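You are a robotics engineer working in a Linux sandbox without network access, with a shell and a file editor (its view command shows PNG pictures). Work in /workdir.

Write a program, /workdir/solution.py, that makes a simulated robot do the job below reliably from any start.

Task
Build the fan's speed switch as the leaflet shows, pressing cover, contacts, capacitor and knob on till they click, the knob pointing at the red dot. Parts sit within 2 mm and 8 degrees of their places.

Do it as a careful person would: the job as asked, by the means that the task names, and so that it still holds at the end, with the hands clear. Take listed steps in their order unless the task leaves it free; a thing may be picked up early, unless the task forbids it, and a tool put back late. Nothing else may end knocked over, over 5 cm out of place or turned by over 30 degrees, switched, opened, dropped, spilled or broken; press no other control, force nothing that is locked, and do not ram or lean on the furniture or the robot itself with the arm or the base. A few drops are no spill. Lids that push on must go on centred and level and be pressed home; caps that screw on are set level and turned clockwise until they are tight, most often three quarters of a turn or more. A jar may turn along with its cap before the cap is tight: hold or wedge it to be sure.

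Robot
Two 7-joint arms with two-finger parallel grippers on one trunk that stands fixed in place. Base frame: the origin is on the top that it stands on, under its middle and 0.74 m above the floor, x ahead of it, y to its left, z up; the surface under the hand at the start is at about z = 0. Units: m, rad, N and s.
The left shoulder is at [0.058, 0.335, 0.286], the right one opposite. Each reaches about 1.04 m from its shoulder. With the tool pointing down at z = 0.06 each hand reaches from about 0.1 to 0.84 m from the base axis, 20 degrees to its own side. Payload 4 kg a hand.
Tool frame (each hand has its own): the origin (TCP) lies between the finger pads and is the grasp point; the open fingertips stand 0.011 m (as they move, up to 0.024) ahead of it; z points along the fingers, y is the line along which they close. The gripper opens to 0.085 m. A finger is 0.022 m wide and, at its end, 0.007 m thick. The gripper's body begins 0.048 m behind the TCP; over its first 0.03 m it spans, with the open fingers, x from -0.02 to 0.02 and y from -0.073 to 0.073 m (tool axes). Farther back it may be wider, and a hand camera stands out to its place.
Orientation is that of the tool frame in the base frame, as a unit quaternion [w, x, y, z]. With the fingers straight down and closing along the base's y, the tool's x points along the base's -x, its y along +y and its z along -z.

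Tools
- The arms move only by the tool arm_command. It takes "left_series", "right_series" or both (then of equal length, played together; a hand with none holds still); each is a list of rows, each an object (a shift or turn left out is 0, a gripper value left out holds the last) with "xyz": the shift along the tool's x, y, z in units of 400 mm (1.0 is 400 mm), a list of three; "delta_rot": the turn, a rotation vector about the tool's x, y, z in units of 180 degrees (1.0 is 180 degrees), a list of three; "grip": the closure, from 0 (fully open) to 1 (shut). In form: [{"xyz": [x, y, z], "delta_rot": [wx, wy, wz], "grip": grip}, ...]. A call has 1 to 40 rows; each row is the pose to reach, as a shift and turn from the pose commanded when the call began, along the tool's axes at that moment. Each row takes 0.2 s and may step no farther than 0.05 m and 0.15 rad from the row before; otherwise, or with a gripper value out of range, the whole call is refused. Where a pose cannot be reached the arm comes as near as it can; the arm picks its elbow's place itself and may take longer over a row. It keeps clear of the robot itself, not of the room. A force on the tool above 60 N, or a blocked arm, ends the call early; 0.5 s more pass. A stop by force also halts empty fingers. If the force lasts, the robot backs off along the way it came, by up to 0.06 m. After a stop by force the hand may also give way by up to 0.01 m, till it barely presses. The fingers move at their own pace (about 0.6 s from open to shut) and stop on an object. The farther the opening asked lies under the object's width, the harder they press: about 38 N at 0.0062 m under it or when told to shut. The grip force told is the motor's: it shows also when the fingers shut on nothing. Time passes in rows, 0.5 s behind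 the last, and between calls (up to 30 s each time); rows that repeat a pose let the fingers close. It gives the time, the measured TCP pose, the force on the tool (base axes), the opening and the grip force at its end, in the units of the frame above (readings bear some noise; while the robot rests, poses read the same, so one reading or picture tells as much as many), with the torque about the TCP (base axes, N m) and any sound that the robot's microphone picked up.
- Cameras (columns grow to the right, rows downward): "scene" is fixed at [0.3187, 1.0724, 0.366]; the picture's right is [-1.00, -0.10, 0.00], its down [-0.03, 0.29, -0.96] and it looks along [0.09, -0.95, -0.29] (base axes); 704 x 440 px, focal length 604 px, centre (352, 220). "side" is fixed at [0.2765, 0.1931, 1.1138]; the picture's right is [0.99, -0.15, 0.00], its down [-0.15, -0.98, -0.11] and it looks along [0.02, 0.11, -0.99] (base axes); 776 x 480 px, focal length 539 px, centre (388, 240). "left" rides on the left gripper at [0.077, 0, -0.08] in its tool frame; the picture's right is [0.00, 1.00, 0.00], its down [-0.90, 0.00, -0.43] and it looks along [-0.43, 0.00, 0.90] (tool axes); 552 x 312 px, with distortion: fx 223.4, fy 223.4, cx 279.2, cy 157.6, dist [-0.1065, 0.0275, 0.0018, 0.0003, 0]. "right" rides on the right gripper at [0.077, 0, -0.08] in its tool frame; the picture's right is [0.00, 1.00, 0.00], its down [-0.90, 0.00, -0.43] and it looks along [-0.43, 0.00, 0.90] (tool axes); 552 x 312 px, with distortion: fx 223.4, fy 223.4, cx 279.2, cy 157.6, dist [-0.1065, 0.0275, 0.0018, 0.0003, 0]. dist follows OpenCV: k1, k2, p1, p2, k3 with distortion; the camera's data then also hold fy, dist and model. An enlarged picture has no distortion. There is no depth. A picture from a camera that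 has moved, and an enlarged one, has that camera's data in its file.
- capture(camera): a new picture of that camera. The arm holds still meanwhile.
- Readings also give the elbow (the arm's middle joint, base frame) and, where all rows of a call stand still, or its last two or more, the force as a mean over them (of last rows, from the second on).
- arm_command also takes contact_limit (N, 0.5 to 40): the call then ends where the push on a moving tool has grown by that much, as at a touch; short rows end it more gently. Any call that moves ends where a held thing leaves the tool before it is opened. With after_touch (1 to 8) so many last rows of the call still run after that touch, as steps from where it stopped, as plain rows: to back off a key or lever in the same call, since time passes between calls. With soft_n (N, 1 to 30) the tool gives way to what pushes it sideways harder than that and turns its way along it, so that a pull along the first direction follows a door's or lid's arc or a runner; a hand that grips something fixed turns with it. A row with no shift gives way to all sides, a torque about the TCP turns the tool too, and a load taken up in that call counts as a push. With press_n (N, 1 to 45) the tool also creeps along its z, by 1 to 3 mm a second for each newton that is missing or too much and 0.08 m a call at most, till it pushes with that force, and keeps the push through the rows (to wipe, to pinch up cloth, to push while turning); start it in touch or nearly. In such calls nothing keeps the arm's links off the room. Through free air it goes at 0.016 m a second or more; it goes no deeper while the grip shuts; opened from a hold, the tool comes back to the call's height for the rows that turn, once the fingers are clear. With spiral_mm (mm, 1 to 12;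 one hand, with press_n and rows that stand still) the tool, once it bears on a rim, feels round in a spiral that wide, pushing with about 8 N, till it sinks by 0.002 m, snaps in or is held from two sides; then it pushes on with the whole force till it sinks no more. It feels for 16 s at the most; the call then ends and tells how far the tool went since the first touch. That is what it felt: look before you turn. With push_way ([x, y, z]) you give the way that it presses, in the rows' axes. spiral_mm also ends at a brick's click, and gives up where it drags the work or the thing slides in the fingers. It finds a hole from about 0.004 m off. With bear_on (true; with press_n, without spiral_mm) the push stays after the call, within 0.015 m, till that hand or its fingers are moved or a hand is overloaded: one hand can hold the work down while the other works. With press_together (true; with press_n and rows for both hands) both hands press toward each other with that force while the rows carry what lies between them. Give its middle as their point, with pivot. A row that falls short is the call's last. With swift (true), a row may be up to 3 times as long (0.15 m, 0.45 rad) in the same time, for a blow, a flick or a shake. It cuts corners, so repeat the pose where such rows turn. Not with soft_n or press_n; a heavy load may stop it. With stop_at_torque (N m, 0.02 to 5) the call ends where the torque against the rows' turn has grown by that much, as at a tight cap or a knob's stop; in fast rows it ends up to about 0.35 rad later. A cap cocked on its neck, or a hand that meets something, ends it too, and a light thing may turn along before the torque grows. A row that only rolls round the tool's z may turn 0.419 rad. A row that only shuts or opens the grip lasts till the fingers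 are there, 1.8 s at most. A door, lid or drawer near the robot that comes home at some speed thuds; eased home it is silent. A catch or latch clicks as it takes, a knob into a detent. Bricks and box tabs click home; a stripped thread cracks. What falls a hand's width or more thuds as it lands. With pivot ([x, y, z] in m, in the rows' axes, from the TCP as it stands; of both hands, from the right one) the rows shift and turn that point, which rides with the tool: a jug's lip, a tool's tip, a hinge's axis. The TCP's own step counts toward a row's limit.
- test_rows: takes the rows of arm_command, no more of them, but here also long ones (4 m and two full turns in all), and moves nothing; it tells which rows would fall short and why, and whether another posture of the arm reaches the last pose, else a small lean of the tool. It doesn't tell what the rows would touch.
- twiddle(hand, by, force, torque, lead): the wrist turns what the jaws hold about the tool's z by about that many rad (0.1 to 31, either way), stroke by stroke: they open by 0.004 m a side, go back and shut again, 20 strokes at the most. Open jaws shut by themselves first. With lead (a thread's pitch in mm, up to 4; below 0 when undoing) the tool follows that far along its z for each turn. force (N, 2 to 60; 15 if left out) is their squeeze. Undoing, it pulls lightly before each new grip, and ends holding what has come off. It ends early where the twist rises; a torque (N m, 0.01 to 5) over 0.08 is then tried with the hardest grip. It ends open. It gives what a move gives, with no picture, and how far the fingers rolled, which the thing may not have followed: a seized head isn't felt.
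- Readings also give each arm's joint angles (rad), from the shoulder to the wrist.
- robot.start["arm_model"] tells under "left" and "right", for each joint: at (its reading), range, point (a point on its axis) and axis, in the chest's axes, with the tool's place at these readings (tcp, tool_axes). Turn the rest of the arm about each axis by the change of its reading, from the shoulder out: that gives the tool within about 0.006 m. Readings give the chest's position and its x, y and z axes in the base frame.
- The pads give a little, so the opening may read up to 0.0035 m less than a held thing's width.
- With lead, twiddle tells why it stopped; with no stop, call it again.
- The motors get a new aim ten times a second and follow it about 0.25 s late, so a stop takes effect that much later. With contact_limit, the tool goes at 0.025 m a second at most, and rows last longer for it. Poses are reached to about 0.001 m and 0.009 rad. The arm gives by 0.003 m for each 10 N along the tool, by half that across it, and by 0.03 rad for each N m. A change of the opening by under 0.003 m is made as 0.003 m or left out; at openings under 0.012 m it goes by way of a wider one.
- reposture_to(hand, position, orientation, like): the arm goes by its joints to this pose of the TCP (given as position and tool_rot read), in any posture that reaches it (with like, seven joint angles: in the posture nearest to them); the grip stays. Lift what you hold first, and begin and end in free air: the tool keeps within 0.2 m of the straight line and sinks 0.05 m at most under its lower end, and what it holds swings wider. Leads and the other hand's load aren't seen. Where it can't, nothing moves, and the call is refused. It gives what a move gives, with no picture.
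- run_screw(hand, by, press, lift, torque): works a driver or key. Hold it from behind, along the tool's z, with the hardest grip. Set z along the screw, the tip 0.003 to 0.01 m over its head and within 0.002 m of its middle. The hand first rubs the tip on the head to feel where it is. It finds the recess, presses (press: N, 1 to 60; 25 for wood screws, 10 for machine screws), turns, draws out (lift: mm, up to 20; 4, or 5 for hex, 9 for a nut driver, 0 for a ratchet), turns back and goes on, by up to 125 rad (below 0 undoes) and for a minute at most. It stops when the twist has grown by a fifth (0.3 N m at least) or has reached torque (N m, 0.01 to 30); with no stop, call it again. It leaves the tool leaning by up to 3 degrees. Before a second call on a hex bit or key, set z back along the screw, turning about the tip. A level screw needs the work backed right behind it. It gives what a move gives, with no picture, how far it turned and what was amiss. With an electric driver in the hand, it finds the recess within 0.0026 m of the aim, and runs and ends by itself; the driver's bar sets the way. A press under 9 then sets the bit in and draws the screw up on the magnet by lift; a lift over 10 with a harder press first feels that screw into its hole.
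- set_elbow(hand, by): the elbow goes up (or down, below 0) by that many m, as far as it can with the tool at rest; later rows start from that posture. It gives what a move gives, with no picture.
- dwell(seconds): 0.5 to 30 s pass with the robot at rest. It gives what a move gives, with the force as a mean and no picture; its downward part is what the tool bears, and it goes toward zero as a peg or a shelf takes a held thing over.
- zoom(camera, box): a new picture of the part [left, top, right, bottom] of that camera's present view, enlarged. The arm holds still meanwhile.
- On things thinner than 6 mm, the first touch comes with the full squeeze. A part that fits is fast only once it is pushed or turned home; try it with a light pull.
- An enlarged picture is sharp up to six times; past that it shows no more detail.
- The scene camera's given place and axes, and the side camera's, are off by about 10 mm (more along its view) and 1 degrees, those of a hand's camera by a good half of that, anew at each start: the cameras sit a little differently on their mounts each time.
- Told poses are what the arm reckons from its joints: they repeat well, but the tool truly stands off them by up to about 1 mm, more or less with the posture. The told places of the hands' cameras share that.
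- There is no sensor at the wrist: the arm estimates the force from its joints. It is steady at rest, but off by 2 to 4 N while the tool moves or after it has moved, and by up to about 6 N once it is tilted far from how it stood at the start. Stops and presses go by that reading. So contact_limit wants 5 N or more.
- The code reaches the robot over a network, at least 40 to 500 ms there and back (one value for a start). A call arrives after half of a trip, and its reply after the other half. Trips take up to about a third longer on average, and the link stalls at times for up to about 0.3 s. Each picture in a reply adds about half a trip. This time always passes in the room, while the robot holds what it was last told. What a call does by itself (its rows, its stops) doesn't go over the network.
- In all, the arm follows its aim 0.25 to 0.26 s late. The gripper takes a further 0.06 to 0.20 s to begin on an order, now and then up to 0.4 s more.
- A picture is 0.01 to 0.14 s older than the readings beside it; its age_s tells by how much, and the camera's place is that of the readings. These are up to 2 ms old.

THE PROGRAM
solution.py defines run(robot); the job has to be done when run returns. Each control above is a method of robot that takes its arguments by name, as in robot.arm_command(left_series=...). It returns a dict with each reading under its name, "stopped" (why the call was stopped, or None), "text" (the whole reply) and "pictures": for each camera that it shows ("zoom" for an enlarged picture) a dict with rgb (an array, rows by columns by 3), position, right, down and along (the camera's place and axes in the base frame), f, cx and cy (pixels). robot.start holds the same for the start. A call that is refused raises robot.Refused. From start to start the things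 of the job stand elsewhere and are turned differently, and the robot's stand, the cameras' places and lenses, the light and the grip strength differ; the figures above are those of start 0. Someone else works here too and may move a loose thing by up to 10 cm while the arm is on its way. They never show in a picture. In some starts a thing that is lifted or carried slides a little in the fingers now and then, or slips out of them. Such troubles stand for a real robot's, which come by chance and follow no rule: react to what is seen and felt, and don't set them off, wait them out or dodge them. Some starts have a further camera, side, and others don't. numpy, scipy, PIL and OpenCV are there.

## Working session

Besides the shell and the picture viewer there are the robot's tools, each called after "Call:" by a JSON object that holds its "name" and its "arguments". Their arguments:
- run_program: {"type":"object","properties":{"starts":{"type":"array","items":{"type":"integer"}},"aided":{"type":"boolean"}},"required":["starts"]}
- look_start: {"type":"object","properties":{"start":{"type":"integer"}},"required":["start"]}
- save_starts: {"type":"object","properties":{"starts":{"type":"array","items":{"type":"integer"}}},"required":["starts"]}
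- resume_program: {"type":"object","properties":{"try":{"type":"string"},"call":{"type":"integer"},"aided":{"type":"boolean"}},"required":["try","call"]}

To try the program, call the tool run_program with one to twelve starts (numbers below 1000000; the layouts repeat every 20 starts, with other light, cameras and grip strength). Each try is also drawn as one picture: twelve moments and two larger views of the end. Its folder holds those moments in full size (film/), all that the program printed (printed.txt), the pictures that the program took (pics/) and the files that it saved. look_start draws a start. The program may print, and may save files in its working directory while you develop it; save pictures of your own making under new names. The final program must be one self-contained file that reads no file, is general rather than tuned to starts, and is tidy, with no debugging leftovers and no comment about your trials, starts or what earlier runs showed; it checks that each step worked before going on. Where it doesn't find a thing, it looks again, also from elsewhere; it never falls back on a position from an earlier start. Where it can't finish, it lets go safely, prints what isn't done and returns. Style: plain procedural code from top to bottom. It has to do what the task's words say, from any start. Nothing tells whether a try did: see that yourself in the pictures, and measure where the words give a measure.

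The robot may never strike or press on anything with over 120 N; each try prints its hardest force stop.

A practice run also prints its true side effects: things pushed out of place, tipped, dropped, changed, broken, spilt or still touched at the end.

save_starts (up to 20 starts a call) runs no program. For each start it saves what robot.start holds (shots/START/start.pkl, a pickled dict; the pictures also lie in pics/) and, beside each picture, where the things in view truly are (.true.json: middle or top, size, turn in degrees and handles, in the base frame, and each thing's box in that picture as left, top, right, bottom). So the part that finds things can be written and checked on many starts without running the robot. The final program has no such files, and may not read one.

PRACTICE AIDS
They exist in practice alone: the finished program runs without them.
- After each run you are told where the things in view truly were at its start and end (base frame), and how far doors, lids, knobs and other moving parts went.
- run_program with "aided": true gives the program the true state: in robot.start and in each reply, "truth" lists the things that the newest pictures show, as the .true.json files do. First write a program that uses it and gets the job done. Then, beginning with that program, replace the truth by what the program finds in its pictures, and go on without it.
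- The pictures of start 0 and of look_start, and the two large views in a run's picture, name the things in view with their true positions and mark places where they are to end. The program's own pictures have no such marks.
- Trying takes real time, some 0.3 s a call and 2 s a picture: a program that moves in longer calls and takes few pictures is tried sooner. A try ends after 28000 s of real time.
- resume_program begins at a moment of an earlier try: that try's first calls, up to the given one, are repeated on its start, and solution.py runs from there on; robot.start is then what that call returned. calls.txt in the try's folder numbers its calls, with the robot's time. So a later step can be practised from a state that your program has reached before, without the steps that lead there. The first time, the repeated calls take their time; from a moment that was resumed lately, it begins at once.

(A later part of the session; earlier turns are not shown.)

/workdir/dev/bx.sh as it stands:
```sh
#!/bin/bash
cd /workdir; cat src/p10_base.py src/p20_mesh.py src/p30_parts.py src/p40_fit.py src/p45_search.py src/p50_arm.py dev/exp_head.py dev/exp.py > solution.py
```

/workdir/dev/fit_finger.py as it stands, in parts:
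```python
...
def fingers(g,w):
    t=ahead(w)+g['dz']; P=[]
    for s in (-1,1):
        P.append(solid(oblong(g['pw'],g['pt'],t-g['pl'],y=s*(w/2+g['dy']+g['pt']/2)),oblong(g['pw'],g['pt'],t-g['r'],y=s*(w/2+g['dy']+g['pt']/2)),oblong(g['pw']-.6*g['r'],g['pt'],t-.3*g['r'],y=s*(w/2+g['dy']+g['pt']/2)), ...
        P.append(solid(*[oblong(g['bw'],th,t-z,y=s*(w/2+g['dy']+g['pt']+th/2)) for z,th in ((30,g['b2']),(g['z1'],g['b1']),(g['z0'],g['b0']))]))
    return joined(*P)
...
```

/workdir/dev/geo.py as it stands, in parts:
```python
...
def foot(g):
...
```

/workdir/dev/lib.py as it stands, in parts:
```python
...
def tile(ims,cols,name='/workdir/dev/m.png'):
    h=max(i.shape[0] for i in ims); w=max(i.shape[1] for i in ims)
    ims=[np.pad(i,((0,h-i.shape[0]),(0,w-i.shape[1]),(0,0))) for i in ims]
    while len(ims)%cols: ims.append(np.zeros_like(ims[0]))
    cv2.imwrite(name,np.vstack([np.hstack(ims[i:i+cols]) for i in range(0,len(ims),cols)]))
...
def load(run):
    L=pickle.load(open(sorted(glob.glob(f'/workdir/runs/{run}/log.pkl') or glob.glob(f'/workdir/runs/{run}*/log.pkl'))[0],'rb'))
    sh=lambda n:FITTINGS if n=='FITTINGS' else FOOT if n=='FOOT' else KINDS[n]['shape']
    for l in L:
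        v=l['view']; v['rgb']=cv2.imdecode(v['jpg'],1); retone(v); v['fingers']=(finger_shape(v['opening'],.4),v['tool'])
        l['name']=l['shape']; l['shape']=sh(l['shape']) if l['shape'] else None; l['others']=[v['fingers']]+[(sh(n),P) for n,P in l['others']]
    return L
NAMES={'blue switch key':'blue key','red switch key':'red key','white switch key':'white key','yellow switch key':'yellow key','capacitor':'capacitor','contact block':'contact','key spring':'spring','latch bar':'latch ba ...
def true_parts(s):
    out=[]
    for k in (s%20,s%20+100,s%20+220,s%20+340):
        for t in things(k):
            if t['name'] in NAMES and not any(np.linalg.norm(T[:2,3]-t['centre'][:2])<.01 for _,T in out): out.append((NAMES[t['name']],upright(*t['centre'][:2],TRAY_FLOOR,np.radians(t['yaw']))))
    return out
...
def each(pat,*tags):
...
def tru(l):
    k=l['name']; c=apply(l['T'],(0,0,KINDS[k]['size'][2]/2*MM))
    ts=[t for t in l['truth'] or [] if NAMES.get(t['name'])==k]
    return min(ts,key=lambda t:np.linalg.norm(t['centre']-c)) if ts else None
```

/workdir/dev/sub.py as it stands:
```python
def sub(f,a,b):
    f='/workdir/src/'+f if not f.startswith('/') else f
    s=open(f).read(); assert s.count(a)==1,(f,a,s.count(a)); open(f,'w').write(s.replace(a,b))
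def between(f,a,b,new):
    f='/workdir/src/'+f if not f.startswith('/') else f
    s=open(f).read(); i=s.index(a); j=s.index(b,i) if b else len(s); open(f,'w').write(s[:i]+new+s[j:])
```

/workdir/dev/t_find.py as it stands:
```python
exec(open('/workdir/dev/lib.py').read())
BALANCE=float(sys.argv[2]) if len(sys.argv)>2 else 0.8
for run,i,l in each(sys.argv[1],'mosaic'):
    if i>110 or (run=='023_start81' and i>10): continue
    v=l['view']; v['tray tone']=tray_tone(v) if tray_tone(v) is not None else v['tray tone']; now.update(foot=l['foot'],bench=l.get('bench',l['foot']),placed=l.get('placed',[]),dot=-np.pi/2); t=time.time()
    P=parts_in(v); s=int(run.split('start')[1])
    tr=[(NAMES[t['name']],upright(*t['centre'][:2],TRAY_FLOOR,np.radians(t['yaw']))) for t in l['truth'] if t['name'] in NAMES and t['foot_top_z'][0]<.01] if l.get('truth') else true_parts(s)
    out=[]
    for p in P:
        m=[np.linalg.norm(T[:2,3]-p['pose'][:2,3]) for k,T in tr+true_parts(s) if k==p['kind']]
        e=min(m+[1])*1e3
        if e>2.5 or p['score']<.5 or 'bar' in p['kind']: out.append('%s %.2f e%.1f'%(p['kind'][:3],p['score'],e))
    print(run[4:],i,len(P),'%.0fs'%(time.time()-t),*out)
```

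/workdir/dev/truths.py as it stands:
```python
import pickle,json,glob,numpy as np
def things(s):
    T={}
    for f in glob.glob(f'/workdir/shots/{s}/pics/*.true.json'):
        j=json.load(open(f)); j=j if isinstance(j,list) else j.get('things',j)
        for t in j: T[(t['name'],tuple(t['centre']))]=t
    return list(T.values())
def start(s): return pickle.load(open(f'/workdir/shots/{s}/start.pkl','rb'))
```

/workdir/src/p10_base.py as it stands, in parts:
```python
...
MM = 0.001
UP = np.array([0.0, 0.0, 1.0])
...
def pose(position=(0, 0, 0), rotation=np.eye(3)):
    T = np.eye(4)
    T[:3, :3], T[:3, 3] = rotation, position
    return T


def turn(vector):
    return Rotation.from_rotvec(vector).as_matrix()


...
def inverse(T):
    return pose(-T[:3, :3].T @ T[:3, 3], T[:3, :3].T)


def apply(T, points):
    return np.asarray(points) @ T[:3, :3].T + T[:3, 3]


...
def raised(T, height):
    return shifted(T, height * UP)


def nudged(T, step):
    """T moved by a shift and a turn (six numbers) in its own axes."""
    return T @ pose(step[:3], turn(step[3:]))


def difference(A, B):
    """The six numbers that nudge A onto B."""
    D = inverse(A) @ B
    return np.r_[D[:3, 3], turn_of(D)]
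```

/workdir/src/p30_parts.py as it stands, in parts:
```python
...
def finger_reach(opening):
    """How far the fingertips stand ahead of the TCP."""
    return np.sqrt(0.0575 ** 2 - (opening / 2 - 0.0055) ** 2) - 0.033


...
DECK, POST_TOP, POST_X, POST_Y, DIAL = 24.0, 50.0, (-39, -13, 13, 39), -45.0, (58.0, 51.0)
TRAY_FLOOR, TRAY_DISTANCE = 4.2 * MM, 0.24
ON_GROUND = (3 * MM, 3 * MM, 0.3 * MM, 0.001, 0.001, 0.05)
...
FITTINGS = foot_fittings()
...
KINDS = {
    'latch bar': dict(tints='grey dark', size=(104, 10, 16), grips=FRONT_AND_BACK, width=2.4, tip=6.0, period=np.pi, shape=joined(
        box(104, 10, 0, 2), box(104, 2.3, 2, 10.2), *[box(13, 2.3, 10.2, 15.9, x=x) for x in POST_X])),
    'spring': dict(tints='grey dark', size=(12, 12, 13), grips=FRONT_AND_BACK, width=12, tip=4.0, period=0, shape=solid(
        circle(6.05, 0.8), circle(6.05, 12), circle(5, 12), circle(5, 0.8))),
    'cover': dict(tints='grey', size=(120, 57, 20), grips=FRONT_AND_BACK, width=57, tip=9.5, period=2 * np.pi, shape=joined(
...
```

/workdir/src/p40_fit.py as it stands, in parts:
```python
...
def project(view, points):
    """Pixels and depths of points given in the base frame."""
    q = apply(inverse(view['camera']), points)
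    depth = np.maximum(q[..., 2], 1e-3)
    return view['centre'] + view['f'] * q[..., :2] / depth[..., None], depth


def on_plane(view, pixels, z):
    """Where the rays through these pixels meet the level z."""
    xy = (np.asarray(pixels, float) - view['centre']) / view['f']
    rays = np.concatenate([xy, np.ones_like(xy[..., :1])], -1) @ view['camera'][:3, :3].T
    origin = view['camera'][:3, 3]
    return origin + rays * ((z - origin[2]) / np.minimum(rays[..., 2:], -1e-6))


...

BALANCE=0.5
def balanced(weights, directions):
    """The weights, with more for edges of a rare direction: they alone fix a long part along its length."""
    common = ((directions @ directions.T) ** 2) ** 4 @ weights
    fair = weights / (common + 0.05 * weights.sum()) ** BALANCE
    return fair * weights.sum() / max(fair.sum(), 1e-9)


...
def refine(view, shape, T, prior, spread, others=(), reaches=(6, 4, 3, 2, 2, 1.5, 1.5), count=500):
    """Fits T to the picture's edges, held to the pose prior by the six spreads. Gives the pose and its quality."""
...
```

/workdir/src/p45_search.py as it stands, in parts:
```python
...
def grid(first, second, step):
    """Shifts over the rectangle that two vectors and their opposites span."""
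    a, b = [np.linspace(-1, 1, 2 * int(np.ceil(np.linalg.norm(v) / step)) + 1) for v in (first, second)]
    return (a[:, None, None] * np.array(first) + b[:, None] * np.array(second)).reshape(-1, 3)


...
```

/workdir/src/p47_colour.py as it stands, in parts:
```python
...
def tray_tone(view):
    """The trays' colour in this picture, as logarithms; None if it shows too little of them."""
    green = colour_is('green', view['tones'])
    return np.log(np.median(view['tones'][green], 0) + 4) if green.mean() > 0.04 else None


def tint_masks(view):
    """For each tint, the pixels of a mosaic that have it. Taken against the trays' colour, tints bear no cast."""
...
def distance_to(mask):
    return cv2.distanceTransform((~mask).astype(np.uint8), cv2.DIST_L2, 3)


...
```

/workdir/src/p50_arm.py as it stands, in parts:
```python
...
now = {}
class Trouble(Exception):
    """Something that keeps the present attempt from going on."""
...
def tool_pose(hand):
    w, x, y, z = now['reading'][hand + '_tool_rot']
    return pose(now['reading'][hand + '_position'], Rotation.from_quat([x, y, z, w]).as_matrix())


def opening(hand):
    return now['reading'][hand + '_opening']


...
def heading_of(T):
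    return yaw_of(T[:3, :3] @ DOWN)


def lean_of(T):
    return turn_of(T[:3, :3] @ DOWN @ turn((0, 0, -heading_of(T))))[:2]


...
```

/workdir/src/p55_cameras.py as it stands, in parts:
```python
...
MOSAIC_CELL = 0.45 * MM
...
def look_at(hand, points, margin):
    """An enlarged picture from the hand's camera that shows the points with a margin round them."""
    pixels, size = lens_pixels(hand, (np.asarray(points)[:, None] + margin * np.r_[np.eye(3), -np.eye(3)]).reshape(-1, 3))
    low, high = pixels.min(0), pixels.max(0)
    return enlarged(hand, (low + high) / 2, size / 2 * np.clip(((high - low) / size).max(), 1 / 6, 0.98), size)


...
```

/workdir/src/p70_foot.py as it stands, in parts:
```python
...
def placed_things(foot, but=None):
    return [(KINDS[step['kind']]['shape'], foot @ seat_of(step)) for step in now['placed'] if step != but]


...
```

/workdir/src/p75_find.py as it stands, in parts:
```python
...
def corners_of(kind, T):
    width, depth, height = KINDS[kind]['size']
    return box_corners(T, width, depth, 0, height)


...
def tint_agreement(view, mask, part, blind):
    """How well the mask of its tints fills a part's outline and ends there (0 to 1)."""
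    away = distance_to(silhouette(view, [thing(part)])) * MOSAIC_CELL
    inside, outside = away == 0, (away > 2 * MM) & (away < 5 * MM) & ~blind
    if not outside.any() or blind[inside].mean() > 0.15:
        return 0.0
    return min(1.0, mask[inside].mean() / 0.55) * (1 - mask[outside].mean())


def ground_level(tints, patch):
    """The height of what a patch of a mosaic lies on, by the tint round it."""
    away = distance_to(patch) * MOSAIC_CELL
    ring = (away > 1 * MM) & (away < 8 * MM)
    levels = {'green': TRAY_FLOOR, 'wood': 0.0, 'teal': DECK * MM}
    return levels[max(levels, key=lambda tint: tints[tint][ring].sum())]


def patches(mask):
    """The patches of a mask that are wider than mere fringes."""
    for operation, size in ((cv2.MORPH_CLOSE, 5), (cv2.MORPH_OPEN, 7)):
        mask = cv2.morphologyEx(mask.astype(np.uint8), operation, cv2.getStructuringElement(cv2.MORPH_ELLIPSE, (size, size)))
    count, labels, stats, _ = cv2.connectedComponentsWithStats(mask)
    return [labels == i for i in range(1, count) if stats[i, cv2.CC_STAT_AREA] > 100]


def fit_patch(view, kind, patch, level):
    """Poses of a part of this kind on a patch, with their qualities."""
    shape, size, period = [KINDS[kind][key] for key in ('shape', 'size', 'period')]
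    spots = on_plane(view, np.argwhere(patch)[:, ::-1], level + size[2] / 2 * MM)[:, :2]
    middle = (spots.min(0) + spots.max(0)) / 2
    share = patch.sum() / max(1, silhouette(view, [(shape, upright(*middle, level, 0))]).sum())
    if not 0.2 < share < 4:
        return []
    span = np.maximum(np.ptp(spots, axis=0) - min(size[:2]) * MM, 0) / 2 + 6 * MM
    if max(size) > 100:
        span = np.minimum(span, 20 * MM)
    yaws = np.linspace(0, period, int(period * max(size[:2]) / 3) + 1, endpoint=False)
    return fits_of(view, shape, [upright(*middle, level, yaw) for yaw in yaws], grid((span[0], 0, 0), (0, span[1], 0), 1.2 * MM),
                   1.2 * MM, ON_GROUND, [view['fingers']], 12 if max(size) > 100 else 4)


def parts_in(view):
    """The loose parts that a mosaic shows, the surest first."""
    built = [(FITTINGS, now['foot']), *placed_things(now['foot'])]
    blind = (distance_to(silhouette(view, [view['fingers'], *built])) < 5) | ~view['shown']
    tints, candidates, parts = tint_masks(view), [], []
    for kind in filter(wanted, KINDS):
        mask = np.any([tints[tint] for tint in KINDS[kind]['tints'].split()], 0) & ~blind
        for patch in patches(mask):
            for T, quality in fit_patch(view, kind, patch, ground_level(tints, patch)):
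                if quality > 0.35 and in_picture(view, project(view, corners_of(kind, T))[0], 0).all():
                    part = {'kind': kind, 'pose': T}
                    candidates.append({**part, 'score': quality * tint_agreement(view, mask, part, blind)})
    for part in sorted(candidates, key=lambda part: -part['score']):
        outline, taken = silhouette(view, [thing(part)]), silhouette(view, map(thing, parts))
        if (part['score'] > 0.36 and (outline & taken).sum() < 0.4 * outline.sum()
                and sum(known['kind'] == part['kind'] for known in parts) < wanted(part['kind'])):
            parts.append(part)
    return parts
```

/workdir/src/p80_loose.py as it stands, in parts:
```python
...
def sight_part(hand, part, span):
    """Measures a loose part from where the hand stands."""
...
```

```bash
cd /workdir; sed -i "s/placed=l.get('placed',\[\])/placed=STEPS[:len(l.get('placed',[]))]/" dev/t_find.py; export OMP_NUM_THREADS=1 OPENBLAS_NUM_THREADS=1; time (python dev/t_find.py '017* 02[01]_*' > /tmp/a.txt & python dev/t_find.py '02[23]_*' > /tmp/b.txt; wait); cat /tmp/a.txt /tmp/b.txt | paste - - -
```

```text
start20 5 9 5s lat 0.43 e1.5	start20 6 6 5s	start20 66 4 1s
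start39 10 9 3s lat 0.68 e1.1	start39 74 6 1s	start41 5 9 3s lat 0.52 e0.5
start41 74 6 2s	start40 5 9 4s lat 0.42 e2.1	start40 69 6 3s
start40 101 2 0s	start43 5 9 6s lat 0.65 e1.4	start43 36 5 1s
start43 72 6 3s	start54 5 9 3s lat 0.55 e1.2	start54 8 7 5s lat 0.53 e1.2 con 0.45 e412.3
start54 42 6 2s	start58 5 9 3s lat 0.71 e0.4	start58 69 6 3s
start58 108 2 0s	start61 5 9 3s lat 0.58 e1.2	start61 74 6 1s
start45 5 9 6s spr 0.76 e2.6 lat 0.64 e2.4	start45 69 6 3s con 0.79 e2.7	start47 5 9 5s lat 0.42 e12.6
start47 69 6 2s con 0.77 e2.6 con 0.66 e3.4 kno 0.62 e2.6	start64 5 9 3s lat 0.61 e0.4	start64 43 4 1s
start64 74 6 1s	start74 5 9 3s lat 0.61 e0.4	start74 74 6 2s
start79 10 9 3s lat 0.73 e0.4	start79 74 6 1s	start81 5 9 3s lat 0.63 e0.4
real	0m58.315s
user	1m31.432s
sys	0m0.759s
```

```bash
cd /workdir; cat > /tmp/v.py <<'E'
exec(open('/workdir/dev/lib.py').read())
BALANCE=.8
ims=[]
for run,i,l in each('023_start47 021_start40 014_start88','mosaic'):
    if i>5: continue
    v=l['view']; v['tray tone']=tray_tone(v); now.update(foot=l['foot'],placed=[])
    t=[T for k,T in true_parts(int(run.split('start')[1])) if k=='latch bar'][0]
    tm=tint_masks(v); mask=tm['grey']|tm['dark']; im=v['rgb'][...,::-1].copy(); m=im.copy()
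    for n,c in dict(grey=(255,0,255),dark=(255,0,0),cream=(0,255,255),glare=(0,0,255),wood=(0,100,200)).items(): m[tm[n]]=c
    for p in patches(mask):
        c=on_plane(v,np.argwhere(p).mean(0)[::-1],.01)
        if np.linalg.norm(c-t[:3,3])<.06:
            print(run,'patch',p.sum(),(c-t[:3,3])*1e3,[(round(q,2),difference(t,T)[:2].round(3).tolist(),round(tint_agreement(v,mask,dict(kind='latch bar',pose=T),~v['shown']),2)) for T,q in fit_patch(v,'latch bar',p,TRAY_FLOOR)][:12])
    T,q=refine(v,KINDS['latch bar']['shape'],t,t,ON_GROUND); print('  true',q,tint_agreement(v,mask,dict(kind='latch bar',pose=T),~v['shown']))
    u=project(v,t[:3,3])[0].astype(int); s=np.s_[max(0,u[1]-130):u[1]+130,max(0,u[0]-130):u[0]+130]
    ims+=[cv2.resize(x[s],None,fx=2,fy=2) for x in (im,m)]
tile(ims[0::2]+ims[1::2],3)
E
python /tmp/v.py
```

```text
014_start88 patch 5929 [-2.271 -0.776  5.8  ] [(0.44, [0.001, 0.001], np.float64(0.99)), (0.33, [0.001, 0.005], np.float64(0.66)), (0.32, [0.002, 0.002], np.float64(0.78)), (0.35, [0.001, -0.002], np.float64(0.96)), (0.33, [0.001, 0.003], np.float64(0.88)), (0.32, [0.001, 0.005], np.float64(0.69)), (0.29, [0.001, 0.007], np.float64(0.41)), (0.3, [0.002, 0.006], np.float64(0.61)), (0.25, [0.002, 0.01], np.float64(0.37)), (0.3, [0.012, 0.006], np.float64(0.4)), (0.29, [0.001, 0.006], np.float64(0.43)), (0.41, [0.001, 0.001], np.float64(1.0))]
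  true 0.5133877471598773 1.0
021_start40 patch 5477 [ 0.457 -0.574  5.8  ] [(0.42, [0.0, 0.002], np.float64(0.98)), (0.28, [0.0, 0.007], np.float64(0.51)), (0.4, [0.0, 0.004], np.float64(0.9)), (0.33, [0.002, 0.004], np.float64(0.78)), (0.33, [0.0, 0.005], np.float64(0.77)), (0.41, [0.0, 0.002], np.float64(0.97)), (0.24, [0.0, 0.009], np.float64(0.29)), (0.34, [0.0, 0.0], np.float64(0.92)), (0.27, [0.0, 0.008], np.float64(0.29)), (0.32, [0.002, 0.002], np.float64(0.86)), (0.26, [0.004, 0.006], np.float64(0.63)), (0.31, [0.0, 0.002], np.float64(0.85))]
  true 0.5350179038713573 1.0
023_start47 patch 5775 [-0.251  2.106  5.8  ] [(0.41, [0.0, -0.001], np.float64(1.0)), (0.39, [-0.0, -0.001], np.float64(1.0)), (0.38, [0.001, -0.003], np.float64(0.93)), (0.31, [-0.0, -0.003], np.float64(0.87)), (0.39, [0.002, 0.001], np.float64(1.0)), (0.4, [-0.001, 0.001], np.float64(1.0)), (0.44, [0.013, 0.0], np.float64(0.95)), (0.35, [0.001, 0.002], np.float64(0.87)), (0.31, [0.001, 0.003], np.float64(0.87)), (0.37, [-0.0, 0.001], np.float64(0.97)), (0.36, [0.002, 0.002], np.float64(0.98)), (0.3, [0.019, 0.001], np.float64(0.95))]
  true 0.4786737908520364 1.0
```

View /workdir/dev/m.png

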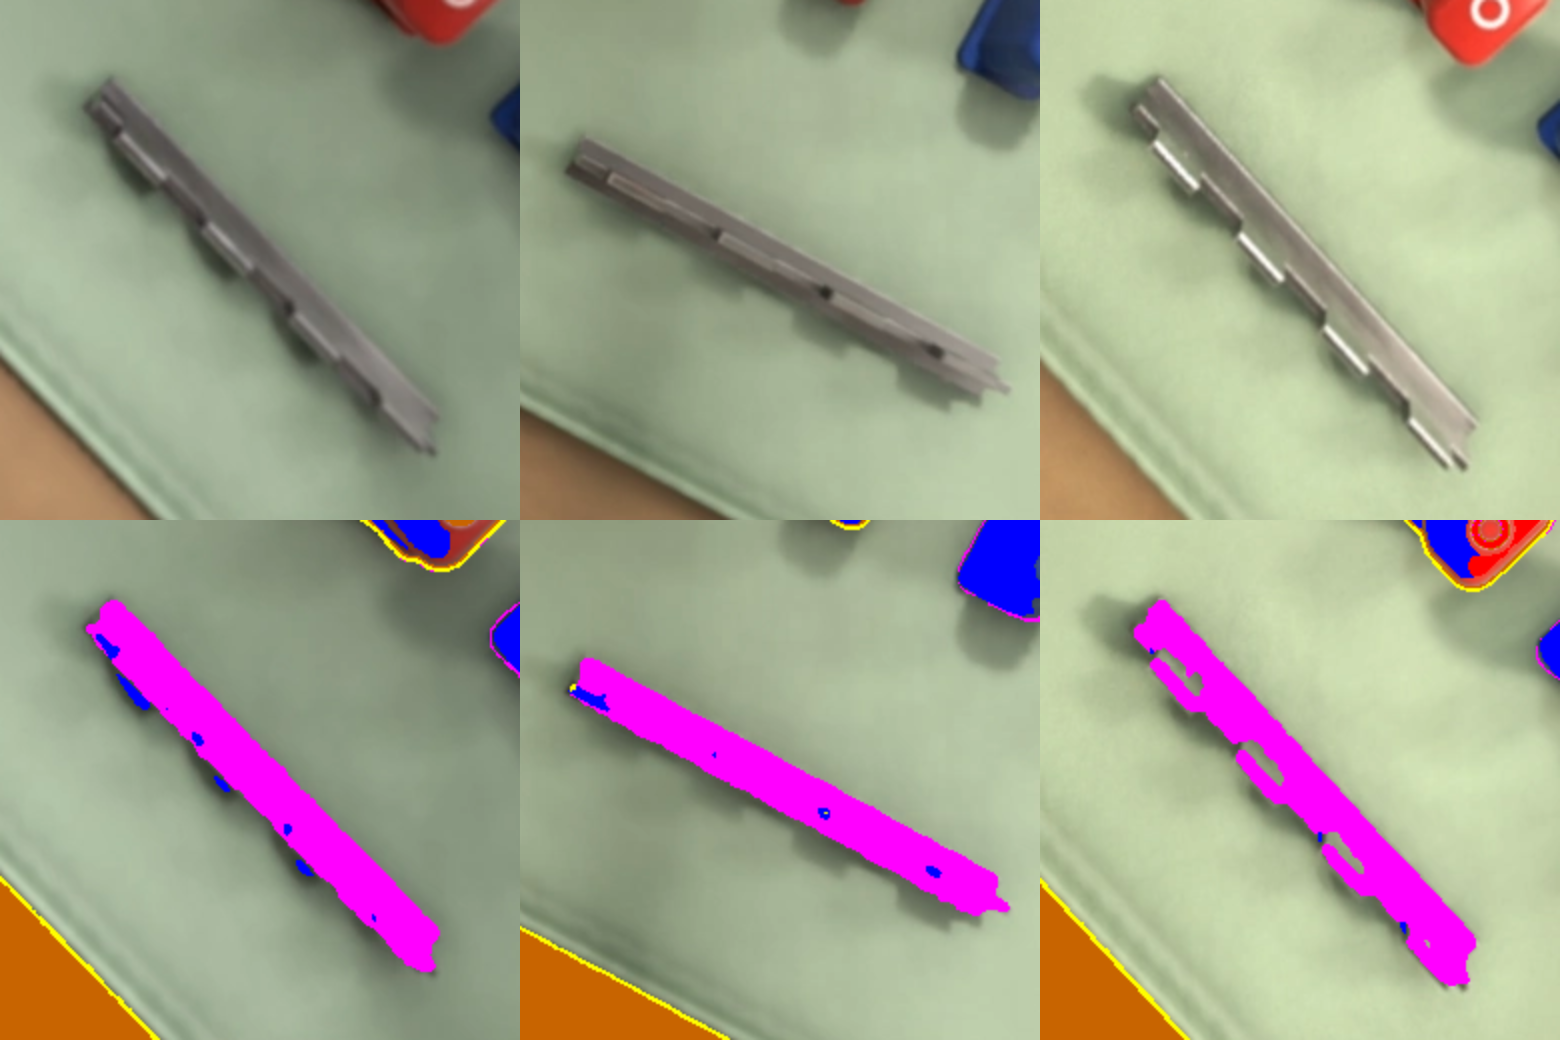

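```bash
cd /workdir; python - <<'E'
exec(open('dev/sub.py').read())
sub('p40_fit.py','BALANCE=0.5\n','')
sub('p40_fit.py','** BALANCE','** 0.8')
sub('p75_find.py','''    if not outside.any() or blind[inside].mean() > 0.15:
        return 0.0
''','''    overhang = distance_to(mask | blind)[inside].max() * MOSAIC_CELL
    if not outside.any() or blind[inside].mean() > 0.15 or overhang > 9.5 * MM:
        return 0.0
''')
sub('p75_find.py','int(period * max(size[:2]) / 3) + 1','int(period * max(size[:2]) / 1.8) + 1')
between('p75_find.py','def ground_level','def patches','''def ground_level(view, tints, patch):
    """The height of what a patch of a mosaic lies on: a tray, the table or the foot. None for anything else."""
    away = distance_to(patch) * MOSAIC_CELL
    ring = (away > 1 * MM) & (away < 8 * MM)
    on_foot = abs(apply(inverse(now['foot']), on_plane(view, np.argwhere(patch).mean(0)[::-1], DECK * MM))[:2]).max() < 0.1
    levels = {'green': TRAY_FLOOR, 'wood': 0.0, **({'teal': DECK * MM} if on_foot else {})}
    tint = max(levels, key=lambda tint: tints[tint][ring].sum())
    return levels[tint] if tints[tint][ring].mean() > 0.25 else None


''')
sub('p75_find.py','''    shape, size, period = [KINDS[kind][key] for key in ('shape', 'size', 'period')]
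''','''    if level is None:
        return []
    shape, size, period = [KINDS[kind][key] for key in ('shape', 'size', 'period')]
''')
sub('p75_find.py','ground_level(tints, patch))','ground_level(view, tints, patch))')
E
sed -i 's/^BALANCE=.*//; s/if i>110 or.*/if i>110 and "81" not in run: continue/' dev/t_find.py
export OMP_NUM_THREADS=1 OPENBLAS_NUM_THREADS=1; time (python dev/t_find.py '014_start88 014_start49 016_start21 017* 02[01]_*' > /tmp/a.txt & python dev/t_find.py '02[23]_*' > /tmp/b.txt; wait); cat /tmp/a.txt /tmp/b.txt | grep -v "^start81 [0-9]* [0-9]* [0-9]*s$" | paste - - -
```

```text
start49 5 9 7s lat 0.55 e0.2	start49 6 6 4s	start88 5 9 6s lat 0.44 e1.6
start88 6 6 7s	start21 5 9 5s lat 0.53 e0.9	start21 6 6 5s con 0.49 e1.5
start21 12 9 4s lat 0.57 e0.8	start21 13 6 5s	start20 5 9 7s lat 0.44 e1.5
start20 6 6 8s	start20 66 4 2s	start39 10 9 4s lat 0.68 e1.1
start39 74 6 2s	start41 5 9 5s lat 0.62 e1.6	start41 74 6 3s
start40 5 9 6s lat 0.41 e2.1	start40 69 6 5s	start40 101 2 1s
start43 5 9 10s lat 0.65 e1.4	start43 36 5 2s	start43 72 6 5s
start54 5 9 5s lat 0.55 e1.2	start54 8 6 7s lat 0.53 e1.2	start54 42 6 3s
start58 5 9 5s lat 0.71 e0.4	start58 69 6 5s	start58 108 2 1s
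start61 5 9 5s lat 0.54 e1.5	start61 74 6 2s	start45 5 9 8s spr 0.76 e2.6 lat 0.64 e2.4
start45 69 6 5s con 0.79 e2.7	start47 5 9 7s lat 0.44 e0.4	start47 69 6 3s con 0.76 e2.6 kno 0.63 e2.6
start64 5 9 5s lat 0.61 e0.4	start64 43 4 1s	start64 74 6 2s
start74 5 9 4s lat 0.58 e1.0	start74 74 6 2s	start79 10 9 4s lat 0.73 e0.4
start79 74 6 2s	start81 5 9 5s lat 0.66 e0.6	start81 68 2 1s spr 0.37 e468.4
start81 73 3 4s kno 0.74 e3.5 cap 0.72 e2.6	start81 77 6 3s con 0.86 e2.7	start81 80 6 4s cov 0.46 e2.6
start81 99 2 3s whi 0.79 e2.5		
real	2m36.418s
user	4m47.139s
sys	0m1.541s
```

```bash
cd /workdir; python - <<'E'
exec(open('dev/sub.py').read())
between('p80_loose.py','def sight_part','    if quality < 0.42','''def sight_part(hand, part, span):
    """Measures a loose part from where the hand stands. Along a long part, the search is wider."""
    kind, T = part['kind'], part['pose']
    along = span * (1 + KINDS[kind]['size'][0] / 60) * T[:3, 0]
    view = look_at(hand, np.r_[corners_of(kind, T) + along, corners_of(kind, T) - along], span)
    guesses = [nudged(T, (0, 0, 0, 0, 0, yaw)) for yaw in (0, -0.02, 0.02, -0.04, 0.04, -0.06, 0.06)]
    T, quality = locate(view, KINDS[kind]['shape'], guesses, grid(along, span * T[:3, 1], 0.6 * MM), 0.6 * MM,
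                        ON_GROUND, [view['fingers'], (FITTINGS, now['foot']), *placed_things(now['foot'])])
''')
between('p90_fit.py','def sight_held','def sight_foot','''def hold_in(view, kind, hold, gap):
    """The held part's pose in a picture and its quality: as it was gripped, unless it has clearly sunk or swung."""
    shape, axes, tool = KINDS[kind]['shape'], abs(hold[:3, :3].T), view['tool']
    T, quality = locate(view, shape, [tool @ hold], grid(0.5 * MM * tool[:3, 0], 0.5 * MM * tool[:3, 1], 0.5 * MM),
                        0.5 * MM, np.r_[0.5 * MM, 0.5 * MM, 0.05 * MM, axes @ (0.02, 0.003, 0.02)], [view['fingers']])
    pad = tool @ pose((0, 0, finger_reach(gap) - 5 * MM))
    guesses = [nudged(pad, (0, 0, 0, 0, pitch, 0)) @ inverse(pad) @ tool @ hold for pitch in np.arange(-10, 11) * 0.03]
    slid, better = locate(view, shape, guesses, grid(0.5 * MM * tool[:3, 1], 4 * MM * UP, 0.6 * MM) - 4 * MM * UP,
                          0.6 * MM, np.r_[0.3 * MM, 0.3 * MM, 1 * MM, axes @ (0.02, 0.03, 0.02)], [view['fingers']])
    return (slid, better) if better > quality + GAIN else (T, quality)


def sight_held(hand):
    """Measures how the part sits in the fingers."""
    held, kind = now['held'], now['held']['kind']
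    view = look_at(hand, corners_of(kind, tool_pose(hand) @ held['hold']), 6 * MM)
    T, quality = hold_in(view, kind, held['hold'], opening(hand))
    if quality < 0.4:
        raise Trouble('the %s is not to be made out in the fingers' % kind)
    held['hold'] = inverse(view['tool']) @ T


''')
E
cat > dev/t_held.py <<'E'
exec(open('/workdir/dev/lib.py').read())
import collections
GAIN=9; _l=locate; C=[]
def locate(*a,**k):
    r=_l(*a,**k); C.append(r); return r
R=[]; last=None
for r,i,l in each(sys.argv[1],'sight_held'):
    if last==(r,i-1): continue
    last=(r,i); v=l['view']; k=l['name']; tool=v['tool']; G=l['guess']
    if r=='023_start47' and 'bar' in k: continue
    ref=None
    for dz,dp in ((0,0),(1.5,0),(3,0),(5,0),(2,.12)):
        pad=tool@pose((0,0,finger_reach(v['opening'])-5*MM))
        B=nudged(pad,(0,0,0,0,dp,0))@inverse(pad)@raised(G,dz*MM)
        C.clear(); hold_in(v,k,inverse(tool)@B,v['opening'])
        if ref is None: ref=C[0][0]
        R.append((r,i,k,dz,dp,[(difference(ref,T),q) for T,q in C],np.linalg.norm(lean_of(tool))))
pickle.dump(R,open(sys.argv[2],'wb'))
E
cat > dev/t_held2.py <<'E'
import pickle,numpy as np,collections
np.set_printoptions(suppress=True,precision=2,linewidth=200)
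R=pickle.load(open('/tmp/h1.pkl','rb'))+pickle.load(open('/tmp/h2.pkl','rb'))
kk=lambda k:'key' if 'key' in k else k
for k in dict.fromkeys(kk(x[2]) for x in R):
    for c in dict.fromkeys(x[3:5] for x in R):
        X=[x for x in R if kk(x[2])==k and x[3:5]==c]
        g=np.array([x[5][1][1]-x[5][0][1] for x in X]); e=np.array([[np.hypot(*f[0][:2])*1e3 for f in x[5]] for x in X]); q=np.array([x[5][0][1] for x in X])
        print('%-9s'%k,c,len(X),'q',np.percentile(q,[0,50]),'gain',np.percentile(g,[0,10,50,90,100]),'e nom',np.percentile(e[:,0],[50,100]),'e slid',np.percentile(e[:,1],[50,90,100]),'| bad@.06/.1',[int((np.where(g>G,e[:,1],e[:,0])>1.5).sum()) for G in (.06,.1)])
E
export OMP_NUM_THREADS=1 OPENBLAS_NUM_THREADS=1; time (python dev/t_held.py '02[01]_*' /tmp/h1.pkl & python dev/t_held.py '02[23]_*' /tmp/h2.pkl; wait); python dev/t_held2.py
```

```text
latch bar (0, 0) 12 q [0.7  0.76] gain [-0.05 -0.04  0.01  0.03  0.05] e nom [0. 0.] e slid [0.47 2.03 2.66] | bad@.06/.1 [0, 0]
latch bar (1.5, 0) 12 q [0.66 0.73] gain [-0.02  0.    0.04  0.06  0.06] e nom [0.43 1.26] e slid [0.45 1.02 1.74] | bad@.06/.1 [0, 0]
latch bar (3, 0) 12 q [0.63 0.7 ] gain [0.02 0.03 0.07 0.09 0.11] e nom [0.67 1.08] e slid [0.49 0.88 0.95] | bad@.06/.1 [0, 0]
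latch bar (5, 0) 12 q [0.58 0.66] gain [0.03 0.08 0.1  0.14 0.17] e nom [0.74 1.23] e slid [0.53 1.07 1.21] | bad@.06/.1 [0, 0]
latch bar (2, 0.12) 12 q [0.6  0.66] gain [0.07 0.07 0.12 0.14 0.14] e nom [1.63 2.74] e slid [0.49 0.8  0.95] | bad@.06/.1 [0, 5]
spring    (0, 0) 52 q [0.49 0.59] gain [-0.07 -0.02  0.03  0.08  0.14] e nom [0. 0.] e slid [1.17 2.01 3.01] | bad@.06/.1 [1, 1]
spring    (1.5, 0) 52 q [0.39 0.5 ] gain [-0.02  0.03  0.11  0.19  0.24] e nom [0.7  1.48] e slid [0.55 1.23 1.98] | bad@.06/.1 [2, 1]
spring    (3, 0) 52 q [0.34 0.45] gain [0.04 0.12 0.17 0.22 0.31] e nom [0.63 1.52] e slid [0.65 1.24 2.06] | bad@.06/.1 [1, 2]
spring    (5, 0) 52 q [0.31 0.4 ] gain [0.1  0.15 0.23 0.28 0.36] e nom [0.65 1.27] e slid [0.44 1.03 1.54] | bad@.06/.1 [1, 1]
spring    (2, 0.12) 52 q [0.31 0.46] gain [-0.03  0.07  0.15  0.22  0.28] e nom [1.07 2.32] e slid [0.69 1.54 2.1 ] | bad@.06/.1 [13, 16]
key       (0, 0) 48 q [0.45 0.66] gain [-0.    0.04  0.17  0.28  0.38] e nom [0. 0.] e slid [0.67 0.93 1.21] | bad@.06/.1 [0, 0]
key       (1.5, 0) 48 q [0.25 0.43] gain [0.21 0.29 0.4  0.57 0.64] e nom [0.88 1.06] e slid [0.67 0.9  1.2 ] | bad@.06/.1 [0, 0]
key       (3, 0) 48 q [0.25 0.34] gain [0.27 0.39 0.5  0.57 0.6 ] e nom [0.15 1.92] e slid [0.66 0.91 1.24] | bad@.06/.1 [0, 0]
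key       (5, 0) 48 q [0.17 0.25] gain [0.42 0.47 0.58 0.67 0.72] e nom [0.76 1.53] e slid [0.64 0.95 1.18] | bad@.06/.1 [0, 0]
key       (2, 0.12) 48 q [0.16 0.36] gain [0.28 0.37 0.48 0.58 0.68] e nom [1.79 2.46] e slid [0.66 0.9  1.25] | bad@.06/.1 [0, 0]
cover     (0, 0) 12 q [0.66 0.77] gain [-0.    0.    0.09  0.2   0.26] e nom [0. 0.] e slid [0.23 0.45 0.58] | bad@.06/.1 [0, 0]
cover     (1.5, 0) 12 q [0.38 0.45] gain [0.33 0.33 0.44 0.47 0.5 ] e nom [0.6  0.82] e slid [0.23 0.43 0.47] | bad@.06/.1 [0, 0]
cover     (3, 0) 12 q [0.27 0.38] gain [0.45 0.46 0.51 0.52 0.61] e nom [1.19 1.43] e slid [0.19 0.43 0.46] | bad@.06/.1 [0, 0]
cover     (5, 0) 12 q [0.19 0.28] gain [0.52 0.55 0.62 0.66 0.68] e nom [0.94 1.72] e slid [0.24 0.39 0.49] | bad@.06/.1 [0, 0]
cover     (2, 0.12) 12 q [0.29 0.35] gain [0.47 0.5  0.54 0.57 0.57] e nom [1.53 2.  ] e slid [0.2  0.43 0.47] | bad@.06/.1 [0, 0]
contact   (0, 0) 29 q [0.38 0.6 ] gain [-0.13 -0.06  0.06  0.12  0.26] e nom [0. 0.] e slid [0.55 1.78 3.16] | bad@.06/.1 [2, 2]
contact   (1.5, 0) 29 q [0.38 0.52] gain [-0.04  0.03  0.1   0.26  0.32] e nom [0.71 1.21] e slid [0.56 1.04 2.11] | bad@.06/.1 [2, 1]
contact   (3, 0) 29 q [0.24 0.34] gain [0.15 0.2  0.3  0.42 0.47] e nom [0.48 2.06] e slid [0.53 0.98 1.14] | bad@.06/.1 [0, 0]
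contact   (5, 0) 29 q [0.22 0.31] gain [0.15 0.28 0.34 0.45 0.49] e nom [0.74 1.75] e slid [0.52 1.19 2.09] | bad@.06/.1 [1, 1]
contact   (2, 0.12) 29 q [0.35 0.43] gain [0.09 0.16 0.23 0.3  0.39] e nom [1.79 3.44] e slid [0.38 1.63 5.12] | bad@.06/.1 [4, 5]
capacitor (0, 0) 10 q [0.64 0.72] gain [-0.04 -0.    0.06  0.17  0.23] e nom [0. 0.] e slid [0.32 0.56 0.63] | bad@.06/.1 [0, 0]
capacitor (1.5, 0) 10 q [0.48 0.52] gain [0.1  0.11 0.25 0.31 0.31] e nom [0.54 1.13] e slid [0.37 0.54 0.61] | bad@.06/.1 [0, 0]
capacitor (3, 0) 10 q [0.39 0.47] gain [0.15 0.22 0.31 0.39 0.4 ] e nom [0.59 1.  ] e slid [0.44 0.65 1.13] | bad@.06/.1 [0, 0]
capacitor (5, 0) 10 q [0.36 0.39] gain [0.2  0.29 0.38 0.45 0.46] e nom [0.29 1.35] e slid [0.34 0.56 0.6 ] | bad@.06/.1 [0, 0]
capacitor (2, 0.12) 10 q [0.45 0.57] gain [0.05 0.16 0.24 0.32 0.33] e nom [2.29 2.47] e slid [0.31 0.61 0.62] | bad@.06/.1 [1, 1]
knob      (0, 0) 8 q [0.47 0.6 ] gain [-0.    0.04  0.08  0.16  0.19] e nom [0. 0.] e slid [0.85 1.65 1.67] | bad@.06/.1 [2, 2]
knob      (1.5, 0) 8 q [0.29 0.36] gain [0.18 0.22 0.31 0.42 0.45] e nom [0.46 1.64] e slid [0.9  1.45 1.61] | bad@.06/.1 [1, 1]
knob      (3, 0) 8 q [0.25 0.29] gain [0.24 0.32 0.41 0.46 0.48] e nom [0.49 0.98] e slid [0.74 1.28 1.33] | bad@.06/.1 [0, 0]
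knob      (5, 0) 8 q [0.2  0.23] gain [0.37 0.4  0.43 0.52 0.53] e nom [0.53 1.61] e slid [0.81 1.21 1.41] | bad@.06/.1 [0, 0]
knob      (2, 0.12) 8 q [0.26 0.31] gain [0.26 0.33 0.37 0.45 0.47] e nom [1.14 1.77] e slid [0.91 1.43 1.57] | bad@.06/.1 [1, 1]
real	0m41.240s
user	1m15.857s
sys	0m0.779s
```

```bash
cd /workdir; python - <<'E'
import pickle,numpy as np
R=pickle.load(open('/tmp/h1.pkl','rb'))+pickle.load(open('/tmp/h2.pkl','rb'))
np.set_printoptions(suppress=True,precision=2,linewidth=200)
for x in R:
    if x[3]==0:
        (a,qa),(b,qb)=x[5]; d=b-a
        if (qb-qa>.1 and (d[2]<-.0015 or abs(d[3:5]).max()>.05)) or qa<.45: print(x[:3],'q %.2f %.2f'%(qa,qb),d[:3]*1e3,d[3:],'lean %.2f'%x[6])
E
```

```text
('021_start40', 95, 'contact') q 0.44 0.47 [-0.78 -0.86 -0.32] [-0.08 -0.01 -0.01] lean 0.01
('021_start54', 46, 'spring') q 0.53 0.66 [ 0.93 -0.03 -0.7 ] [ 0.01 -0.07  0.  ] lean 0.00
('021_start54', 53, 'red key') q 0.56 0.85 [ 1.1  -0.2  -1.89] [0. 0. 0.] lean 0.00
('021_start54', 60, 'white key') q 0.50 0.70 [ 0.72 -0.07 -2.16] [0.01 0.   0.01] lean 0.22
('021_start58', 16, 'spring') q 0.55 0.66 [-0.63  0.14 -0.24] [-0.    0.05  0.  ] lean 0.00
('021_start58', 65, 'blue key') q 0.57 0.91 [ 0.9  -0.15 -1.57] [-0.01  0.   -0.  ] lean 0.01
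('021_start58', 89, 'contact') q 0.60 0.74 [ 0.07 -1.19 -1.84] [-0.01 -0.    0.01] lean 0.00
('021_start61', 63, 'yellow key') q 0.58 0.85 [ 0.83 -0.09 -1.51] [-0.    0.01 -0.  ] lean 0.00
('023_start45', 30, 'spring') q 0.50 0.64 [ 1.62 -0.2  -1.34] [ 0.01 -0.23 -0.  ] lean 0.00
('023_start64', 70, 'blue key') q 0.61 0.82 [ 0.97 -0.16 -1.73] [-0.01  0.01 -0.  ] lean 0.01
('023_start64', 99, 'contact') q 0.56 0.68 [-0.7  -2.17 -2.66] [-0.06  0.02  0.01] lean 0.01
('023_start74', 118, 'knob') q 0.47 0.67 [ 0.78 -0.31 -1.54] [0.01 0.01 0.  ] lean 0.11
('023_start79', 70, 'blue key') q 0.45 0.83 [ 1.07  0.08 -2.3 ] [-0.02 -0.02 -0.01] lean 0.11
('023_start79', 94, 'contact') q 0.38 0.64 [-0.06 -1.51 -2.21] [-0.06  0.   -0.  ] lean 0.33
```

```bash
cd /workdir; cat > /tmp/b.py <<'E'
exec(open('/workdir/dev/lib.py').read())
import collections
GAIN=9; _l=locate; C=[]
def locate(*a,**k):
    r=_l(*a,**k); C.append(r); return r
R=collections.defaultdict(list); last=None; pend=None
for r,i,l in each('02[0-3]_*','sight_held','sight_foot'):
    if l['tag']=='sight_foot':
        if pend and pend[0]==r and i-pend[1]<=2:
            f=[t for t in l['truth'] if 'foot' in t['name']][0]; k,ax,es=pend[2:]
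            fe=l['T'][:3,3]-f['centre']
            R['key' if 'key' in k else k].append([*[x for e in es for x in (e@ax*1e3)],*(fe@ax*1e3)[:2],l['T'][2,3]*1e3]); pend=None
        continue
    if last==(r,i-1): continue
    last=(r,i); v=l['view']; k=l['name']; tool=v['tool']; G=l['guess']; t=tru(l)
    if t is None or (r=='023_start47' and 'bar' in k): continue
    C.clear(); hold_in(v,k,inverse(tool)@G,v['opening'])
    free=refine(v,l['shape'],C[1][0],G,(2*MM,2*MM,3*MM,.02,.02,.02),[v['fingers']])
    h=heading_of(tool); ax=turn((0,0,h))
    pend=(r,i,k,ax,[apply(T,(0,0,KINDS[k]['size'][2]/2*MM))-t['centre'] for T in (G,C[0][0],free[0])])
for k,v in R.items():
    v=np.array(v); print(k,len(v))
    for j,n in enumerate(('grip','nominal','free')):
        e=v[:,3*j:3*j+3]-v[:,9:12]*[1,1,0]; print('    %-8s'%n,'abs mean',v[:,3*j:3*j+3].mean(0).round(2),'rel-foot mean',e[:,:2].mean(0).round(2),'sd',e[:,:2].std(0).round(2))
    print('    foot',v[:,9:].mean(0).round(2),v[:,9:].std(0).round(2))
E
python /tmp/b.py
```

```text
latch bar 12
    grip     abs mean [0.13 0.1  0.34] rel-foot mean [-0.16  0.08] sd [0.77 1.34]
    nominal  abs mean [0.17 0.06 0.34] rel-foot mean [-0.13  0.04] sd [0.62 1.43]
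    free     abs mean [ 0.16  0.04 -0.54] rel-foot mean [-0.13  0.02] sd [0.99 1.36]
    foot [ 0.29  0.03 -0.28] [0.62 1.06 0.19]
spring 52
    grip     abs mean [-0.21 -0.1   0.37] rel-foot mean [-0.44 -0.58] sd [0.73 1.02]
    nominal  abs mean [-0.29 -0.03  0.38] rel-foot mean [-0.52 -0.51] sd [0.67 0.99]
    free     abs mean [ 0.2  -0.02 -0.4 ] rel-foot mean [-0.03 -0.5 ] sd [1.1  1.05]
    foot [ 0.23  0.48 -0.53] [0.73 0.94 0.31]
key 48
    grip     abs mean [-0.11 -0.2   0.64] rel-foot mean [-0.35 -0.96] sd [0.64 0.7 ]
    nominal  abs mean [-0.53 -0.18  0.64] rel-foot mean [-0.77 -0.94] sd [0.53 0.64]
    free     abs mean [ 0.15 -0.18 -0.5 ] rel-foot mean [-0.08 -0.94] sd [0.56 0.65]
    foot [ 0.23  0.76 -0.51] [0.69 0.7  0.3 ]
cover 12
    grip     abs mean [ 0.31 -0.14  0.44] rel-foot mean [ 0.06 -0.84] sd [0.63 0.65]
    nominal  abs mean [ 0.02 -0.12  0.42] rel-foot mean [-0.23 -0.82] sd [0.42 0.59]
    free     abs mean [ 0.19 -0.08 -0.17] rel-foot mean [-0.06 -0.78] sd [0.41 0.58]
    foot [ 0.25  0.69 -0.27] [0.61 0.59 0.35]
contact 29
    grip     abs mean [ 0.35 -0.04  0.53] rel-foot mean [ 0.89 -0.17] sd [0.71 0.35]
    nominal  abs mean [0.09 0.01 0.52] rel-foot mean [ 0.63 -0.12] sd [0.63 0.46]
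    free     abs mean [ 0.75 -0.03 -0.52] rel-foot mean [ 1.29 -0.17] sd [0.7  0.42]
    foot [-0.54  0.13 -0.51] [0.73 0.62 0.24]
capacitor 10
    grip     abs mean [ 0.07 -0.34  0.04] rel-foot mean [0.13 0.04] sd [0.5 1.2]
    nominal  abs mean [ 0.   -0.41  0.03] rel-foot mean [ 0.06 -0.02] sd [0.47 1.33]
    free     abs mean [ 0.4  -0.33 -0.51] rel-foot mean [0.46 0.05] sd [0.41 1.25]
    foot [-0.06 -0.38 -0.4 ] [0.79 1.25 0.25]
knob 8
    grip     abs mean [-0.23  0.11  0.24] rel-foot mean [-0.03  0.23] sd [1.17 0.52]
    nominal  abs mean [-0.68  0.09  0.22] rel-foot mean [-0.48  0.21] sd [0.95 0.54]
    free     abs mean [ 0.22  0.06 -0.83] rel-foot mean [0.42 0.18] sd [0.76 0.54]
    foot [-0.2  -0.12 -0.54] [0.98 0.89 0.27]
```

```bash
cd /workdir; cat > /tmp/b.py <<'E'
exec(open('/workdir/dev/lib.py').read())
import collections
R=collections.defaultdict(list); P=collections.defaultdict(list)
for r,i,l in each('02[0-3]_*','sight_part'):
    v=l['view']; k=l['name']
    if l['q']<.5: continue
    T=l['T']
    for _ in range(2): T,q=refine(v,l['shape'],T,T,(3*MM,3*MM,3*MM,.001,.001,.02),l['others'],(3,2,2,1.5,1.5,1.5))
    R[('key' if 'key' in k else k,bool(v['tool'][2,3]<.07))].append(T[2,3]*1e3)
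    if 'key' in k or k=='cover': P[r].append(T[2,3]*1e3)
for k,v in sorted(R.items()): print(k,len(v),'%.2f +- %.2f'%(np.median(v),np.std(v)))
print({k[-2:]:round(float(np.median(v)),1) for k,v in P.items()})
E
python /tmp/b.py; grep -h "mount" runs/02[0-3]*/trace.txt | cut -c1-100 | head -8
```

```text
('capacitor', False) 10 3.26 +- 0.33
('capacitor', True) 10 3.47 +- 0.19
('contact', False) 29 4.28 +- 0.34
('contact', True) 29 4.00 +- 0.34
('cover', False) 12 3.56 +- 0.27
('cover', True) 12 3.37 +- 0.31
('key', False) 49 4.03 +- 0.38
('key', True) 48 3.76 +- 0.28
('knob', False) 8 3.62 +- 0.26
('knob', True) 8 3.07 +- 0.20
('latch bar', False) 14 3.38 +- 0.98
('latch bar', True) 13 3.28 +- 0.53
('spring', False) 53 3.47 +- 1.22
('spring', True) 52 4.26 +- 0.58
{'39': 4.4, '41': 4.1, '40': 3.7, '43': 3.6, '54': 3.5, '58': 3.7, '61': 4.0, '45': 3.7, '47': 3.8, '64': 3.9, '74': 4.0, '79': 3.8}
  mount right 4 rms 0.16 [ 4.  -5.5  9.9  4.3 -1.3 -0.1] foot [188.9 123.2   0. ] -99.22
  mount left 4 rms 0.33 [-2.4 -4.1  6.6  4.6 12.7  7.6] foot [188.5 123.5   0. ] -99.49
  mount left 4 rms 0.27 [ 1.3  0.7  0.9  3.6 -3.2 -0.1] foot [232.3 -87.8   0. ] -100.89
  mount right 4 rms 0.17 [-0.8 -0.7 -4.7  3.2  8.3  1.3] foot [232.9 -89.1   0. ] -100.3
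  mount left 4 rms 0.30 [ 0.6 -4.8 11.2 12.5 -3.5 -1.3] foot [347.3 219.    0. ] -130.56
  mount left 4 rms 0.26 [-3.7  5.5  3.   8.3  2.8  1. ] foot [357.4 209.8   0. ] -136.14
  mount left 4 rms 0.43 [-2.8  1.5  6.9  5.4 -5.1 -2.7] foot [188.  128.7   0. ] -88.9
  mount right 4 rms 0.34 [ 0.5  2.   2.1 10.  10.9  5.6] foot [188.3 129.5   0. ] -88.55
```

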